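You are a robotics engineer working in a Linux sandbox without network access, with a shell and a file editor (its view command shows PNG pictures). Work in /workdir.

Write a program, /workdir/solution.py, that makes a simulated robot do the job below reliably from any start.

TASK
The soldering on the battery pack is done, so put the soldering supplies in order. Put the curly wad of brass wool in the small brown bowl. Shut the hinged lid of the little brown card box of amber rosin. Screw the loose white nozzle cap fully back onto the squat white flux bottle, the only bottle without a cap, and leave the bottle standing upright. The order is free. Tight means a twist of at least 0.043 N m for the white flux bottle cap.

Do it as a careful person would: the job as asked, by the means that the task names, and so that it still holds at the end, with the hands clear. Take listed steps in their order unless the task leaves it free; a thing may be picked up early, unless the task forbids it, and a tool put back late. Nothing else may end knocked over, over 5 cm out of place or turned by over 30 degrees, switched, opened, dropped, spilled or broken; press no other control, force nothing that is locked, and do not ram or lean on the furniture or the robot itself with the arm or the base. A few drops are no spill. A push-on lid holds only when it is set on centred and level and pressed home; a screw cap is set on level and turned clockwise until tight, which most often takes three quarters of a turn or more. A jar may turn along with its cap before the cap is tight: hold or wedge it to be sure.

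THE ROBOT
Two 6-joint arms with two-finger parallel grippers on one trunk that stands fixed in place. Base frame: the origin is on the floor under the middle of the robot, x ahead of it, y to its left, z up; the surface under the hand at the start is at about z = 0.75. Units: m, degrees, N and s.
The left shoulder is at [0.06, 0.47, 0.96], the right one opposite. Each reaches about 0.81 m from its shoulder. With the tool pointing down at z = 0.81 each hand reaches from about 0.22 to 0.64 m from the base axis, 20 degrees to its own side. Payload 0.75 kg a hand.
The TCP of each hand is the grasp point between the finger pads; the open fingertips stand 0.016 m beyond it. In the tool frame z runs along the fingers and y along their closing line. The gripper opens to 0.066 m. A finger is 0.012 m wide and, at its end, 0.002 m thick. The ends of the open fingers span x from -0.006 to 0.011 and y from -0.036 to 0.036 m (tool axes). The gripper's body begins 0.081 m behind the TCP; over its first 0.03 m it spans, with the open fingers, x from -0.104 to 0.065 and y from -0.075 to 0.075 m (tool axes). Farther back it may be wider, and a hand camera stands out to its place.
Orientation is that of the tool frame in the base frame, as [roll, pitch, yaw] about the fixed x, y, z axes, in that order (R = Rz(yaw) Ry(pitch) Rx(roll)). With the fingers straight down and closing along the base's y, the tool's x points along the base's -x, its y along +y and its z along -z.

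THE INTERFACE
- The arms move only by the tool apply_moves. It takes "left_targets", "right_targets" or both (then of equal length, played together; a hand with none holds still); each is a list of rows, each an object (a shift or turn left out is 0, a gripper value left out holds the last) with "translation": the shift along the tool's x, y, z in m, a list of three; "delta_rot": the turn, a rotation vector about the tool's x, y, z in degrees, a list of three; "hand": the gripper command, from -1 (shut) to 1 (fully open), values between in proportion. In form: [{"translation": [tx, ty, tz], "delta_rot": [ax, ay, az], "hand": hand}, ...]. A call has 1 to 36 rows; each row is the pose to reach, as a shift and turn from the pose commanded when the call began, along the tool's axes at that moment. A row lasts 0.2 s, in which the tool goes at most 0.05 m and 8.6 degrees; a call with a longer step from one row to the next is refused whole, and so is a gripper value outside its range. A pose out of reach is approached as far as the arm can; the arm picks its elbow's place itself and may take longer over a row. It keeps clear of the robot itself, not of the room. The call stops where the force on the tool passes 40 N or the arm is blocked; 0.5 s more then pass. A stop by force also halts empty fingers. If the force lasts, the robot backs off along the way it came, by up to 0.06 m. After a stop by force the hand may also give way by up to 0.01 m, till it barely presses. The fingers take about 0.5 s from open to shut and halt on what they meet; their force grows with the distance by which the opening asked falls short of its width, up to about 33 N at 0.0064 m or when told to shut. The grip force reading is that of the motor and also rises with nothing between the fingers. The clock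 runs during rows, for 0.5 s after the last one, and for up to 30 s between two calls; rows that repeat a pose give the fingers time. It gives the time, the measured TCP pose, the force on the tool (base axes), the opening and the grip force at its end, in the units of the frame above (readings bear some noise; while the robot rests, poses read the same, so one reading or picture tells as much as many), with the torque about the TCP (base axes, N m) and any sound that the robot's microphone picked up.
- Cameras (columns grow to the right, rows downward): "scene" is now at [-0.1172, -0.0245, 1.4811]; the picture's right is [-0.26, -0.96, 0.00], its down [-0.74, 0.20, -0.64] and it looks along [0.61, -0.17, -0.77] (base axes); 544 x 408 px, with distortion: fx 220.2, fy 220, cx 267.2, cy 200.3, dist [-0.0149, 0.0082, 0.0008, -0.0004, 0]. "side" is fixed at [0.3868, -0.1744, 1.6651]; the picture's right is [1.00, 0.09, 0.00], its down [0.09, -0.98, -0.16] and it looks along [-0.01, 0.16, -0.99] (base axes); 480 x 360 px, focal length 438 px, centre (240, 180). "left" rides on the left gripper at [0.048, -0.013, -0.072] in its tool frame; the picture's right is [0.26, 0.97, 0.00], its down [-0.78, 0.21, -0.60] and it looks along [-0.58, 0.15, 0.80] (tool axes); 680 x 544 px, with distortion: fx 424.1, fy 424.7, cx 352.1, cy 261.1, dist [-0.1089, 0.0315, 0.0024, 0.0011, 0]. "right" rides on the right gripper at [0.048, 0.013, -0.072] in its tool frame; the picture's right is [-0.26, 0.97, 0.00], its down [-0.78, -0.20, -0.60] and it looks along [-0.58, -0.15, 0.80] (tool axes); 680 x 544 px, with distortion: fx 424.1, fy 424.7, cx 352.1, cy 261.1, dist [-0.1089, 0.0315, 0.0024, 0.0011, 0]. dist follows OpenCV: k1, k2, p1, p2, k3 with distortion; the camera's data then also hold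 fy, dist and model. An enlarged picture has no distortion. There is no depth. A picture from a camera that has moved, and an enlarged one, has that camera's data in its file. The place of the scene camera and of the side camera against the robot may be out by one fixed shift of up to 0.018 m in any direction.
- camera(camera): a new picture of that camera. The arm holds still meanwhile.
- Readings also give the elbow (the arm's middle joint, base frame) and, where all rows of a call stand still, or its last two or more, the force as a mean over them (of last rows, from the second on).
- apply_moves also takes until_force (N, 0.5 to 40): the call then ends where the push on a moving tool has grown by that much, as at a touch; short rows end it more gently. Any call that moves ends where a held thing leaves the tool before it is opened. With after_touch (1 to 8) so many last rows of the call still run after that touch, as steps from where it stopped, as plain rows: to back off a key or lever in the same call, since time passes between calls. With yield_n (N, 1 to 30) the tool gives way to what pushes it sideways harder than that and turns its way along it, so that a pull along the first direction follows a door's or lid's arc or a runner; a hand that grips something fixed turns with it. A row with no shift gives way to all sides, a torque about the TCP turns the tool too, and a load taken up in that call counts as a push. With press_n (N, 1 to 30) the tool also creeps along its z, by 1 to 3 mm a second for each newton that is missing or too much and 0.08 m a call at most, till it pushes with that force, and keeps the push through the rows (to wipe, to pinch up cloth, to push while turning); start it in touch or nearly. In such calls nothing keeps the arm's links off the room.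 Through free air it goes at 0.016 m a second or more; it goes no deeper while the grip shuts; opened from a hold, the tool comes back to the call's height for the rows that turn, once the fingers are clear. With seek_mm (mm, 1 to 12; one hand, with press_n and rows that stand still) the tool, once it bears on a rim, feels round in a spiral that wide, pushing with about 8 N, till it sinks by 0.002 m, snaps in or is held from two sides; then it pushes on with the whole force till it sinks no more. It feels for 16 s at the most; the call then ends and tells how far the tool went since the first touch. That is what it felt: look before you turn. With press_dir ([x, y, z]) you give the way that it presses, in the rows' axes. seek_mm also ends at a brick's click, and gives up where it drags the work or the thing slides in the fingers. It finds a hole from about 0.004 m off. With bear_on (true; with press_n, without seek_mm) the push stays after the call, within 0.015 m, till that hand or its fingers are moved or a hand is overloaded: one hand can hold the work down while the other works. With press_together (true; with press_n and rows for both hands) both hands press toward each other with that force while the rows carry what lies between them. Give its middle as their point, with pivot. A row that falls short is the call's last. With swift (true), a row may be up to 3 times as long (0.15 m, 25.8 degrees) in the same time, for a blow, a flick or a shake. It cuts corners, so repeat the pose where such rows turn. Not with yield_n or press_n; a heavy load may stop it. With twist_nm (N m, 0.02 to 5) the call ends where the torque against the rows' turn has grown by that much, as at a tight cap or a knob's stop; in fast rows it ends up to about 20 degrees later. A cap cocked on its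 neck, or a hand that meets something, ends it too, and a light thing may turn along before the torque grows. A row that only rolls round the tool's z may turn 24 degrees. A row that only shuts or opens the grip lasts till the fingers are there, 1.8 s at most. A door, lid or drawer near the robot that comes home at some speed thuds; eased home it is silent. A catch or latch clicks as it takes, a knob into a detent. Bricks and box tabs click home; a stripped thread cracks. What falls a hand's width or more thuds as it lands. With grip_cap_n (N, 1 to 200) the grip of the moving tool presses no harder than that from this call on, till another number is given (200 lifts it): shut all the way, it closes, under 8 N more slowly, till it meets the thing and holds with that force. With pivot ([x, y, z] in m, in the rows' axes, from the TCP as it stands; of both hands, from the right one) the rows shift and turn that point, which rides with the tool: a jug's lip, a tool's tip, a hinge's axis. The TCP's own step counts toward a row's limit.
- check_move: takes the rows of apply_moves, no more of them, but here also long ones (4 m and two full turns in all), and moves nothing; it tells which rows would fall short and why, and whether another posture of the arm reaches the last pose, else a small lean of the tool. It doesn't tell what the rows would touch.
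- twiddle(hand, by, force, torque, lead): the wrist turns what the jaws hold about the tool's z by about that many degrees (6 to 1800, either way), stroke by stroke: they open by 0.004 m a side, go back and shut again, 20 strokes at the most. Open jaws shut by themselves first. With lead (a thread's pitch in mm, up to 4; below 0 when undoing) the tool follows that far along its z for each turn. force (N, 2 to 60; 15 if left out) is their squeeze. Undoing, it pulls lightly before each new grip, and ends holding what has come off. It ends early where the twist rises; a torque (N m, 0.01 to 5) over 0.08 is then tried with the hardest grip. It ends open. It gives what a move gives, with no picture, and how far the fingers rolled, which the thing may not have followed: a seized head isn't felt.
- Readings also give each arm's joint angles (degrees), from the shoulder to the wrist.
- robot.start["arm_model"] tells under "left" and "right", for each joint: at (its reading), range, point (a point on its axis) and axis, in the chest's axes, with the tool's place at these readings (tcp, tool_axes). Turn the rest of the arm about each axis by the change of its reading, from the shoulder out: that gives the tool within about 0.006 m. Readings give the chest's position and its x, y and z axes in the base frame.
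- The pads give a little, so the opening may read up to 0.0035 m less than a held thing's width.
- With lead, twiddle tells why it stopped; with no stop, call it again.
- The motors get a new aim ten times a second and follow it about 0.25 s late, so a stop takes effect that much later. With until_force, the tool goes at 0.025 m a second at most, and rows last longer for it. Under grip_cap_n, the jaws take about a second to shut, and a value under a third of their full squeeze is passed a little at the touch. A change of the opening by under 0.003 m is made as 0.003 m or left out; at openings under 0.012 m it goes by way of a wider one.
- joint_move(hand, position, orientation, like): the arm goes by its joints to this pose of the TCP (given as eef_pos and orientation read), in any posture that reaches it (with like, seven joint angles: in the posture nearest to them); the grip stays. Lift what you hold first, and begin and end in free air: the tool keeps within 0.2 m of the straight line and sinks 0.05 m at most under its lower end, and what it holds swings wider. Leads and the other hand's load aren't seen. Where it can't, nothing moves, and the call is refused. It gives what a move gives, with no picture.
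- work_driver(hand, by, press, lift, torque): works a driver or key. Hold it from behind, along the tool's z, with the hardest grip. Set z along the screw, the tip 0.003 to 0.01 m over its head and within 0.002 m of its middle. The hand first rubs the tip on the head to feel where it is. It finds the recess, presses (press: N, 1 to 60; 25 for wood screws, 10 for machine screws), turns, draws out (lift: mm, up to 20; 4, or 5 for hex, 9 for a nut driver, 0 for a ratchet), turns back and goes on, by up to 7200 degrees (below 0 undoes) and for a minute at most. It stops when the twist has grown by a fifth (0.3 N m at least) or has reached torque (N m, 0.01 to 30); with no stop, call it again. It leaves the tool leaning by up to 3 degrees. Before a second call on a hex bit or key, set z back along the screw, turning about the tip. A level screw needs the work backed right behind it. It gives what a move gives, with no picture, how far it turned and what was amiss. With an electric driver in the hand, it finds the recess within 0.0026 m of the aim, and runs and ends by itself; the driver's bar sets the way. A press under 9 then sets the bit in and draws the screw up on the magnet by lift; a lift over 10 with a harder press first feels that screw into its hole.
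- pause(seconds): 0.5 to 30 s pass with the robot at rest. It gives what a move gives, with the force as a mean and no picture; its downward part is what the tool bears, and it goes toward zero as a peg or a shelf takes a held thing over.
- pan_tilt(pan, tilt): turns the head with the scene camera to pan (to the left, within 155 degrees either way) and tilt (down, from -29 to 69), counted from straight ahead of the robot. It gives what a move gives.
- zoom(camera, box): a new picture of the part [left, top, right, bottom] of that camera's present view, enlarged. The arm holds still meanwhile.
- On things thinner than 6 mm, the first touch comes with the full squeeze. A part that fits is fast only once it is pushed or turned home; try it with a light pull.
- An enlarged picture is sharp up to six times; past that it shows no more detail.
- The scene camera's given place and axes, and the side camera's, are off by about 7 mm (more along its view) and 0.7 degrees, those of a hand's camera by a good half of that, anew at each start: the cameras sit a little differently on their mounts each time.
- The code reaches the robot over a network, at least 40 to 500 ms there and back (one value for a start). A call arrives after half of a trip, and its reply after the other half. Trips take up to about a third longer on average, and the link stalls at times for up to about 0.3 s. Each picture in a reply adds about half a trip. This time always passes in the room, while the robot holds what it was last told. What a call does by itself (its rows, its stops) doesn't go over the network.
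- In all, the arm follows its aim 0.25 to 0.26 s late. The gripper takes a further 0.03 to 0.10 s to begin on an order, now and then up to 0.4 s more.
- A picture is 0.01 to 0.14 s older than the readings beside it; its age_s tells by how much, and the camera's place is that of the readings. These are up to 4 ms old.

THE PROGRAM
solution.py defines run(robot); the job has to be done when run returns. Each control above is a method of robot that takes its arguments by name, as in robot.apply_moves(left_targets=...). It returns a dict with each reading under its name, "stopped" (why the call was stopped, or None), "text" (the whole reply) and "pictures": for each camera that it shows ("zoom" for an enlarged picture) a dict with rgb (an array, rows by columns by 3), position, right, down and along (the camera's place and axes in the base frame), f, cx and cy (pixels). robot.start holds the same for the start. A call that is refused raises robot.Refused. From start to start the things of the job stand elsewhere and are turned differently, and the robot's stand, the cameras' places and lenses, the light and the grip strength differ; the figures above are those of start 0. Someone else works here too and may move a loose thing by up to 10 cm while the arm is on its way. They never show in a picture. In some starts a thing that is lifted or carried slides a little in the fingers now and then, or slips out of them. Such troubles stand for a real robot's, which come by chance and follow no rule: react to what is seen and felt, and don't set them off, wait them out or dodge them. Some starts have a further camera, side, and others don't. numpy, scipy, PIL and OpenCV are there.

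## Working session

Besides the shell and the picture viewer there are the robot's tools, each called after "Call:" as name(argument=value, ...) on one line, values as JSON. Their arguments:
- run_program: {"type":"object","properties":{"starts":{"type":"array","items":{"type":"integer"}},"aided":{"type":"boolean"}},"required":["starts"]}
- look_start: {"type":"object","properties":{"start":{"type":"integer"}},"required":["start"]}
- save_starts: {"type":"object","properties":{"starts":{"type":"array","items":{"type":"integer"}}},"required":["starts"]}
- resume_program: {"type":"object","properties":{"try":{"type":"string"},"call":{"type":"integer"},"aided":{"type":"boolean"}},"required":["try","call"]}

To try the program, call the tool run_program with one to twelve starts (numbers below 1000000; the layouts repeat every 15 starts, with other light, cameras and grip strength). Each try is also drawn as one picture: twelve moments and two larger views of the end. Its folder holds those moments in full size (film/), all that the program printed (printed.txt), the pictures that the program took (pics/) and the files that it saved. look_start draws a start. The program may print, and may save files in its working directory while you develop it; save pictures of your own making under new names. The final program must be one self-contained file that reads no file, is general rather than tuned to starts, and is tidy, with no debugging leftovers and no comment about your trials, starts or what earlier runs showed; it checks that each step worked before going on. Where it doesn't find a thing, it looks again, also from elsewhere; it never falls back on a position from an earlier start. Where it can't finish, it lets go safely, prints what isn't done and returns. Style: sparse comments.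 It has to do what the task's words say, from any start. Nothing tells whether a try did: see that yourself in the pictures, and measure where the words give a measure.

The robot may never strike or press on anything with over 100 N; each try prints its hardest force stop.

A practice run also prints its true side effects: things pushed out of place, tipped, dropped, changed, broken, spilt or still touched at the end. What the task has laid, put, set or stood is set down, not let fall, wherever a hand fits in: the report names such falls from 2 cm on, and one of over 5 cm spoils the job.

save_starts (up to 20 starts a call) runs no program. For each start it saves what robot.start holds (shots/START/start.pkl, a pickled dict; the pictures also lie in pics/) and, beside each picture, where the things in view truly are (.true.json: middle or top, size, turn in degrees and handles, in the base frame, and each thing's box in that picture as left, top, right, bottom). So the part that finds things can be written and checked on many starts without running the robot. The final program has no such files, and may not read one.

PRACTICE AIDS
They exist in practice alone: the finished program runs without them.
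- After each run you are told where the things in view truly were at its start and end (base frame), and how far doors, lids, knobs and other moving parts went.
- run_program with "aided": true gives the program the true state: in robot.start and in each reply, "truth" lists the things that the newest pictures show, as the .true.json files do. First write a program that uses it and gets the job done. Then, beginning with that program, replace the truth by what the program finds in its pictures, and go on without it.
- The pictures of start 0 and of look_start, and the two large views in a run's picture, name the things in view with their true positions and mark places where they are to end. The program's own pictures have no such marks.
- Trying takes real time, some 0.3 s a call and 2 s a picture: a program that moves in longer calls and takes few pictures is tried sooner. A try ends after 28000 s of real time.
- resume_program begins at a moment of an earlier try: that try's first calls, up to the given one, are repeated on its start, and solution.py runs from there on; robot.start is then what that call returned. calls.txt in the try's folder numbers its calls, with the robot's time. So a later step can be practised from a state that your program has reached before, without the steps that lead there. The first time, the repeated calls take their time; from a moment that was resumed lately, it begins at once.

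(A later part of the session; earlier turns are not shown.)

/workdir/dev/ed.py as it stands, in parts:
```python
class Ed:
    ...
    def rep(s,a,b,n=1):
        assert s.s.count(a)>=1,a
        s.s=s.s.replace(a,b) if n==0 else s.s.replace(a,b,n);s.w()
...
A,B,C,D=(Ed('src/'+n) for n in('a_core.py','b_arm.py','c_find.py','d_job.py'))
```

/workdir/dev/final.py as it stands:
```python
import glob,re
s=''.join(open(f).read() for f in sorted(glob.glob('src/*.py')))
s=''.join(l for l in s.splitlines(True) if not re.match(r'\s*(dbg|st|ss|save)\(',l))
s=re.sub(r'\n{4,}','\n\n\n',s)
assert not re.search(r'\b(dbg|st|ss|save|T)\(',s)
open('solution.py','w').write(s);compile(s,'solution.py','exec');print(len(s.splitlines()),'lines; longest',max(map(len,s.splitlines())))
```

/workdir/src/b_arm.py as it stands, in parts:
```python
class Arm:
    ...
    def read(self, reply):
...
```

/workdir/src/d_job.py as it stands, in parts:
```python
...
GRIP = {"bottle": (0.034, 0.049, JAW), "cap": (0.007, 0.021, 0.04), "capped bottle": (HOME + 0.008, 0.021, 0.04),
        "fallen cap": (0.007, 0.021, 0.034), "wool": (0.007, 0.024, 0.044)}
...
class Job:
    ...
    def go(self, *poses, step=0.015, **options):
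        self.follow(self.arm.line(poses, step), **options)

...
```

```bash
cd /workdir && sed -n 330,680p src/d_job.py
```

```text
        self.go(self.holding_at(goal + 0.008 * Z, R), self.holding_at(goal - 0.002 * Z, R), step=0.004)
        st(arm, 'down')
        self.release(GRIP[name][2])
        self.withdraw(BULK[name][-1][1])

    def spot_for(self, name, origin, reach=NEAR):
        """A clear, dark place on the bench within that reach of the right arm and of the one at work."""
        c = level(self.right.shoulder, TABLE) + (reach - 0.04) * self.right.outward(origin)
        view = self.watch(c, 0.33)
        P, room = free_room(view, c, 0.16)
        others = self.at.keys() - {name, "fallen " + name}
        for other in others:
            room = np.minimum(room, norm(P - self.at[other]) - BULK[other][0][0])
        beyond = np.maximum(self.right.reach(P), self.arm.reach(P)) - reach
        cost = (norm(P - origin) + 3 * abs(beyond + 0.04) + 50 * np.maximum(beyond + 0.008, 0)
                + 20 * np.maximum(BULK[name][0][0] + 0.02 - room, 0)
                + sample(blur(view.white, 20), view.project(P)) / 600)
        for other in others & PROFILE.keys():
            cost += 5 * np.maximum(0.09 - norm(P - self.at[other]), 0)
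        best = np.unravel_index(cost.argmin(), cost.shape)
        dbg('spot', P[best] / MM, room[best] / MM)
        if room[best] < BULK[name][0][0]:
            raise Trouble(f"there is no room for the {name}")
        return P[best]

    def take_fallen_cap(self):
        """Grip the cap across its axis, with the hand leaning toward its nozzle as far as may be."""
        axis, stances = self.axis["fallen cap"], []
        for tilt, swing in product(range(0, 46, 5), range(-90, 91, 10)):
            R = self.arm.facing(self.at["fallen cap"], tilt, swing)
            x, y, z = axis @ R
            sideways = abs(unit(np.cross(axis, R[:, 2]))[2])
            if sideways < 0.3:
                roll = np.arctan2(y, x) / DEG
                stances += [(6 + 8 * z + 4 * sideways, tilt, swing, roll + flip) for flip in (0, 180)]
        self.take("fallen cap", stances)

    def stand_cap(self):
        """Set the fallen cap on its rim, or else lay it so that the next grip can."""
        arm = self.arm
        for _ in range(3):
            self.search("fallen cap")
            self.need("fallen cap")
            goal = self.spot_for("cap", self.at["fallen cap"])
            self.take_fallen_cap()
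            self.held, self.at["cap"] = "cap", self.at.pop("fallen cap")
            leans = [arm.facing(goal, *stance) for stance in product(range(15, 56, 4), range(-60, 61, 15), (0, 180))]
            leans = [(4 * angle(R @ self.hold.axis, Z), R) for R in leans if angle(R @ self.hold.axis, Z) < 36 * DEG]
            spins = [turn(spin * DEG * Z) @ arm.pose()[1] for spin in range(0, 360, 15)]
            options = []
            for cost, R in leans + [(8 + 3 * arm.outward(goal) @ R @ self.hold.axis, R) for R in spins]:
                p = goal + rest_height(CAP, R @ self.hold.axis) * Z - R @ self.hold.p
                options.append((cost, [(p + 0.02 * Z, R), (p, R)]))
            above, down = self.best(options, arm.width)
            self.travel(*above)
            self.go(down, step=0.004)
            dbg('stand', down[1] @ self.hold.axis, arm.look() and T('cap'))
            self.release(GRIP["cap"][2])
            self.withdraw(CAP[-1, 1])
            if self.sight("cap", self.watch(goal, 0.22), 0.05):
                return
            self.at["fallen cap"] = self.at.pop("cap")
        raise Trouble("the cap cannot be stood up")

    def far(self, name):
        return self.right.reach(self.at[name]) > NEAR

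    def bring_within(self, name, reach):
        goal = self.spot_for(name, self.at[name], reach)
        self.take(name, [(tilt / 80 + abs(swing) / 300 + roll / 600 + self.stretch(goal, tilt), tilt, swing, roll)
                         for tilt, swing, roll in product(range(0, 61, 3), range(-60, 61, 15), (0, 180))])
        self.carry_low(goal + 0.012 * Z)
        self.put(goal)
        if self.shifted(name, self.arm.look()) > 0.02:
            raise Trouble(f"the {name} does not stand where it was put")

    def bring_near(self, name):
        """Stand a thing where the right hand can point straight down on it."""
        self.need(name)
        if self.needs_left(self.at[name]):
            self.use(self.left)
            self.need(name)
            self.bring_within(name, FAR - 0.02)
            self.use(self.right)
            self.survey()
            self.need(name)
        if self.far(name):
            self.bring_within(name, NEAR)

    # The wool

    def pinch(self, R):
        """Where a tool of this orientation straddles the wool's middle, and the opening that it needs."""
        across = unit(level(R[:, 1]))
        along = np.cross(Z, across)
        s, t = self.curls @ along, self.curls @ across
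        strip = t[abs(s - s.mean()) < 0.006]
        middle = self.at["wool"] + s.mean() * along + (strip.min() + strip.max()) / 2 * across
        width = np.ptp(strip) + 0.013
        tips = np.array([(x, y, TIP) for x in (-0.002, 0.008) for y in (-width / 2, width / 2)])
        return level(middle - R @ (0.003, 0, 0.012), middle[2] + MM - (tips @ R[2]).min()), width

    def take_wool(self):
        arm, rolls = self.arm, (0, 25, -25, 50, -50, 155, -155, 180)
        for _ in range(6):
            options = []
            for tilt, swing, roll in product(range(0, 50, 6), range(-75, 76, 15), rolls):
                R = arm.facing(self.at["wool"], tilt, swing, roll)
                g, width = self.pinch(R)
                cost = 100 * width + 5 * abs(R[2, 1]) + tilt / 60 + self.stretch(self.at["bowl"], tilt)
                options.append((cost, [self.viewing(self.at["wool"], R, 0.19), (g - 0.04 * R[:, 2], R), (g, R)]))
            above, R = self.best(options, GRIP["wool"][2], ["wool"] + ["bowl"] * self.over_bowl(self.at["wool"]))[0]
            self.travel(above, R, JAW)
            if self.shifted("wool", arm.look()) > 0.015:
                continue
            g, width = self.pinch(R)
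            self.go((g - 0.04 * R[:, 2], R), (g + 0.004 * Z, R), step=0.008, width=max(width, 0.035))
            arm.settle(g, R, MM, 2)
            dbg('settled', (arm.pose()[0] - g) / MM, width / MM, arm.look() and T('wool'))
            if self.clasp("wool", 14, 0.0085):
                return
        raise Trouble("the wool could not be gripped")

    def wool_in_bowl(self):
        for slant in (0, 25):
            view = self.watch(self.at["bowl"], 0.24, slant)
            if self.sight("bowl", view, 0.12) and self.sight("wool", view, 0.04, self.at["bowl"]):
                off = norm((self.curls + self.at["wool"] - self.at["bowl"])[:, :2])
                dbg('in bowl', (self.at["wool"] - self.at["bowl"]) / MM, off.max() / MM, T('wool'))
                return (off < 0.046).mean() > 0.95
        return False

    def stow_wool(self):
        arm = self.arm
        self.survey("bowl", "wool")
        if self.over_bowl(self.at["wool"]) and self.wool_in_bowl():
            return
        self.take_wool()
        for _ in range(5):
            self.carry_high(self.at["bowl"] + 0.045 * Z)
            R = arm.pose()[1]
            if self.shifted("bowl", arm.look()) < 0.015:
                self.go(self.holding_at(self.at["bowl"] + 0.033 * Z, R), step=0.006)
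                if self.shifted("bowl", arm.look()) < 0.005:
                    break
        else:
            raise Trouble("the bowl does not stay put")
        arm.settle(*self.holding_at(self.at["bowl"] + 0.03 * Z, R), 2 * MM, 3)
        self.go(self.holding_at(self.at["bowl"] + 0.01 * Z, R), step=0.004)
        st(arm, 'wool down'); dbg(arm.look() and T('wool'), T('bowl'))
        self.release(arm.width + 0.016)
        self.withdraw(0.05)
        if not self.wool_in_bowl():
            raise Trouble("it does not lie in the bowl")

    # The rosin box

    def sweep_lid(self):
        """Draw one fingertip along the lid's arc from behind, and press the lid down."""
        arm, width = self.arm, 0.024
        arc = [(0.033, 0, 0.06), (0.033, 0, 0.033), lid_point(90 * DEG, 0.02)]
        arc += [lid_point(a * DEG, 0.02, 0.002) for a in (70, 50, 30, 15, 0)]

        def sweep(R):
            tip = R @ (0.003, np.sign(R[:, 1] @ self.box.R[:, 0]) * width / 2, TIP)
            return [(self.box.p + self.box.R @ a - tip, R) for a in arc]

        options = []
        for tilt, swing, roll in product(range(5, 61, 5), range(-60, 61, 15), range(-170, 181, 10)):
            R = arm.facing(self.box.p, tilt, swing, roll)
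            askew = np.arccos(min(1, abs(R[:, 1] @ self.box.R[:, 0]))) / DEG
            if askew < 45:
                # The gripper's long side is better kept to the right, away from the lamp.
                options.append((tilt / 80 + (askew / 20) ** 2 + 0.5 * (R[1, 0] < 0), sweep(R)))
        above, R = self.best(options, width, ["box", "wool"])[0]
        self.travel(above + self.box.R @ (-0.025, 0, 0.025), R, JAW)
        view = arm.look()
        if angle(view.p - self.box.p, Z) < 25 * DEG:
            self.sight("box", view)
        poses = sweep(R)
        self.go(poses[0], step=0.008, width=width)
        self.go(*poses[1:], step=0.004)
        arm.play([arm.q + arm.bearing(3)] * 3)
        st(arm, 'lid'); dbg('LID', (arm.pose()[0] - poses[-1][0]) / MM, R[2, 0])
        p = arm.pose()[0]
        self.go((p + 0.03 * Z, R), step=0.008)
        return p[2] - poses[-1][0][2] < 0.006

    def shut_box(self):
        self.survey(*([] if self.box else ["box"]))
        pressed = False
        for _ in range(5):
            if self.needs_left(self.box.p):
                self.use(self.left)
            view = self.watch(self.box.p, 0.22, 0)
            if not self.sight("box", view, 0.1, self.box.p):
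                if not label_shown(view, self.box):
                    self.survey("box")
                    continue
                if pressed:
                    dbg('SHUT', T('lid'), T('box'))
                    return
            pressed = self.sweep_lid()
        raise Trouble("the lid does not stay shut")

    # The cap

    def look_past_cap(self):
        view = self.arm.look()
        a, A = self.arm.pose()
        view.hide(outline(CAP + (MM, 0), a + A @ self.hold.p, A @ self.hold.R, view.p, MM)[0])
        return view

    def gauge_cap(self, R):
        """Measure the cap's hold beside the bottle's neck, against a ground that shows it well."""
        scores = []
        for aside in ((-0.022, 0, 0), (0.02, 0.055, 0), (0.02, -0.055, 0)):
            self.go(self.holding_at(self.at["bottle"] + ABOVE + R @ aside, R), step=0.01)
            scores.append(self.check_hold())
            if scores[-1] > 0.85:
                break
        if max(scores) < 0.6 or angle(self.hold.axis, -Z) > 3.5 * DEG or abs(self.hold.p[0] - PAD[0]) > 0.003:
            raise Trouble("the cap sits askew in the fingers")

    def seat_cap(self):
        """Set the cap on the neck, so that it sinks down to the thread."""
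        arm = self.arm
        self.take("cap", [(abs(roll + 90) / 600, 0, 0, roll) for roll in range(-150, 151, 15)])
        arm.grip(0)
        R = arm.facing(self.at["bottle"], roll=-STROKE)
        self.travel(*self.holding_at(self.at["bottle"] + ABOVE - 0.022 * R[:, 0], R))
        for k in range(10):
            self.gauge_cap(R)
            for over, slack in ((ABOVE, 0.02), ((NECK + 0.005) * Z, 0.005)):
                self.go(self.holding_at(self.at["bottle"] + over, R), step=0.004)
                if self.shifted("bottle", self.look_past_cap()) > slack:
                    raise Trouble("the bottle has moved")
            mouth = self.at["bottle"] + (NECK + 0.0025) * Z + (k > 2) * MM * heading(2.4 * k - 3)
            arm.settle(*self.holding_at(mouth, R), 0.5 * MM, 12)
            dbg('hover', (arm.pose()[0] - self.holding_at(self.at["bottle"] + NECK * Z, R)[0]) / MM, arm.look() and T('cap'), T('bottle'))
            # The last stretch is made with the shoulder alone, so that friction holds the other joints still.
            rise = np.eye(6)[1] / arm.forward(arm.q)[2][2, 1]
            self.follow([arm.q - depth * rise for depth in (0.004, 0.008, 0.012)])
            a, A = arm.pose()
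            dbg('seat', (a + A @ self.hold.p - self.at['bottle']) / MM, arm.look() and T('cap'), T('bottle')); st(arm, 'st')
            if (a + A @ self.hold.p)[2] < TABLE + (NECK + SEATED) / 2:
                self.at["capped bottle"] = self.at.pop("bottle")
                del self.at["cap"]
                self.held, self.lags = "capped bottle", []
                return
            self.go(self.holding_at(self.at["bottle"] + ABOVE, R), step=0.004)
        raise Trouble("the cap does not go onto the neck")

    def screw_cap(self):
        """Turn the cap clockwise for one stroke, wedging the bottle on the bench; tell whether it is tight."""
        arm, base = self.arm, self.arm.q
        while arm.q[5] < (STROKE - 10) * DEG:
            aim = base + arm.bearing(np.clip(len(self.lags) - 7, 8, 21))
            aim[5] = arm.q[5] + 20 * DEG
            stop = arm.play([aim])
            ss(arm)
            if stop:
                raise Trouble("the arm stopped: " + stop)
            # The wrist trails its aim in proportion to the twist; the first, free turns show its own friction.
            self.lags.append(aim[5] - arm.q[5])
            twist = (np.median(self.lags[-5:]) - np.mean(self.lags[:8])) * arm.STIFFNESS[5]
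            if len(self.lags) > 10 and twist > 1.8 * TIGHT:
                dbg('lags', np.array(self.lags) / DEG)
                return True
        return False

    def cap_height(self):
        """How high on the bottle the cap's rim is; without bound if the neck is bare."""
        name = "bottle" if "bottle" in self.at else "capped bottle"
        view = self.watch(self.at[name] + 0.05 * Z, 0.2, 55)
        if self.shifted(name, view) > 0.02:
            raise Trouble("the bottle has moved")
        p = self.at.pop(name)
        shapes = {np.inf: BOTTLE, **{rim: capped(rim) for rim in np.arange(HOME - MM, NECK - MM / 2, MM)}}
        rim = max(shapes, key=lambda rim: fit_body(view, shapes[rim], p, np.eye(3), [0.003] * 3 + [0.01] * 3).support)
        dbg('END', rim / MM, T('cap'), T('bottle'))
        self.at["bottle" if rim > NECK else "capped bottle"] = p
        return rim

    def cap_bottle(self):
        self.survey()
        if "capped bottle" in self.at and self.far("capped bottle"):
            self.at["bottle"] = self.at.pop("capped bottle")
        if "capped bottle" not in self.at:
            self.bring_near("bottle")
        if "cap" in self.at or self.cap_height() > NECK:
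            if "cap" not in self.at:
                self.stand_cap()
            self.bring_near("cap")
            self.seat_cap()
        for _ in range(3):
            if not self.held:
                self.take("capped bottle", [(0, 0, 0, -STROKE)])
            tight = self.screw_cap()
            self.release(GRIP["cap"][2])
            self.withdraw(0.045)
            if tight and self.cap_height() < (HOME + SEATED) / 2:
                return
        raise Trouble("the cap does not come tight")

    def let_go(self):
        """Put back what is still in the hand, open it and lift it clear."""
        arm = self.arm
        with suppress(Trouble, self.robot.Refused):
            arm.play([arm.aim] * 3)
            st(arm, 'letgo')
            if self.held in ("bottle", "cap", "wool") and arm.width > 0.004:
                home = self.at[self.held]
                (self.carry_high if self.held == "wool" else self.carry_low)(home + 0.012 * Z)
                self.put(home)
        self.held = None
        with suppress(Trouble, self.robot.Refused):
            arm.grip(min(JAW, arm.width + 0.02))
            self.go(self.raised(*arm.pose()))

    def park(self):
        rest = self.arm.shoulder + (0.21, 0.2 * self.arm.mirror, 0.14)
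        self.travel(rest, self.arm.facing(rest))


def run(robot):
    job = Job(robot)
    todo = {job.stow_wool: "the wool is not in the bowl", job.shut_box: "the rosin box is not shut",
            job.cap_bottle: "the flux bottle is not capped"}
    reasons = {}
    for _, step, _ in product(range(3), list(todo), range(3)):
        if step in todo:
            dbg('STEP', step.__name__)
            try:
                job.use(job.right)
                step()
                del todo[step]
            except (Trouble, robot.Refused) as trouble:
                dbg('TROUBLE', trouble)
                reasons[step] = trouble
                job.let_go()
    with suppress(Trouble, robot.Refused):
        job.park()
    for step, what in todo.items():
        print(f"Not done: {what} ({reasons[step]}).")
```

```bash
cd /workdir && python3 dev/final.py && diff solution_034.py solution.py; cat dev/ed.py
```

```text
1309 lines; longest 118
1069,1070c1069,1070
<     def pinch_of(self, R):
<         """Where across the wool jaws of this heading close best, and how badly."""
---
>     def pinch(self, R):
>         """Where a tool of this orientation straddles the wool's middle, and the opening that it needs."""
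1075,1079c1075,1076
<         return 100 * np.ptp(strip), s.mean() * along + (strip.min() + strip.max()) / 2 * across
< 
<     def take_wool(self):
<         arm, width = self.arm, GRIP["wool"][2]
<         rolls = 0, 25, -25, 50, -50, 155, -155, 180
---
>         middle = self.at["wool"] + s.mean() * along + (strip.min() + strip.max()) / 2 * across
>         width = np.ptp(strip) + 0.013
1080a1078
>         return level(middle - R @ (0.003, 0, 0.012), middle[2] + MM - (tips @ R[2]).min()), width
1082,1086c1080,1081
<         def grasp(R):
<             cost, middle = self.pinch_of(R)
<             g = level(self.at["wool"] + middle - R @ (0.003, 0, 0.012), self.at["wool"][2] + MM - (tips @ R[2]).min())
<             return cost + 5 * abs(R[2, 1]), g
< 
---
>     def take_wool(self):
>         arm, rolls = self.arm, (0, 25, -25, 50, -50, 155, -155, 180)
1091,1094c1086,1089
<                 cost, g = grasp(R)
<                 way = [self.viewing(self.at["wool"], R, 0.19), (g - 0.04 * R[:, 2], R), (g, R)]
<                 options.append((cost + tilt / 60 + self.stretch(self.at["bowl"], tilt), way))
<             above, R = self.best(options, width, ["wool"] + ["bowl"] * self.over_bowl(self.at["wool"]))[0]
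---
>                 g, width = self.pinch(R)
>                 cost = 100 * width + 5 * abs(R[2, 1]) + tilt / 60 + self.stretch(self.at["bowl"], tilt)
>                 options.append((cost, [self.viewing(self.at["wool"], R, 0.19), (g - 0.04 * R[:, 2], R), (g, R)]))
>             above, R = self.best(options, GRIP["wool"][2], ["wool"] + ["bowl"] * self.over_bowl(self.at["wool"]))[0]
1098,1099c1093,1094
<             g = grasp(R)[1]
<             self.go((g - 0.04 * R[:, 2], R), (g + 0.004 * Z, R), step=0.008, width=width)
---
>             g, width = self.pinch(R)
>             self.go((g - 0.04 * R[:, 2], R), (g + 0.004 * Z, R), step=0.008, width=max(width, 0.035))
class Ed:
    def __init__(s,f):s.f=f;s.s=open(f).read()
    def rep(s,a,b,n=1):
        assert s.s.count(a)>=1,a
        s.s=s.s.replace(a,b) if n==0 else s.s.replace(a,b,n);s.w()
    def between(s,a,b,new):
        i=s.s.index(a);j=s.s.index(b,i+1) if b else len(s.s);s.s=s.s[:i]+new+s.s[j:];s.w()
    def w(s):open(s.f,'w').write(s.s)
A,B,C,D=(Ed('src/'+n) for n in('a_core.py','b_arm.py','c_find.py','d_job.py'))
```

```bash
cd /workdir && python3 - <<'E'
exec(open('dev/ed.py').read())
D.rep("width = np.ptp(strip) + 0.013","width = np.ptp(strip) + 0.011")
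D.rep("""            self.go((g - 0.04 * R[:, 2], R), (g + 0.004 * Z, R), step=0.008, width=max(width, 0.035))
""","""            self.go((g - 0.04 * R[:, 2], R), (g + 0.004 * Z, R), step=0.008,
                    width=np.clip(width, 0.036, GRIP["wool"][2]))
""")
E
python3 dev/final.py; ls runs/035_start174 runs/035_start174/film
```

```text
1310 lines; longest 118
runs/035_start174:
calls.txt
dbg.txt
film
film.png
log.pkl
pics
printed.txt
solution.py
views.pkl

runs/035_start174/film:
00_0s.png
01_18s.png
02_40s.png
03_58s.png
04_76s.png
05_96s.png
06_125s.png
07_149s.png
08_178s.png
09_215s.png
10_253s.png
11_286s.png
```

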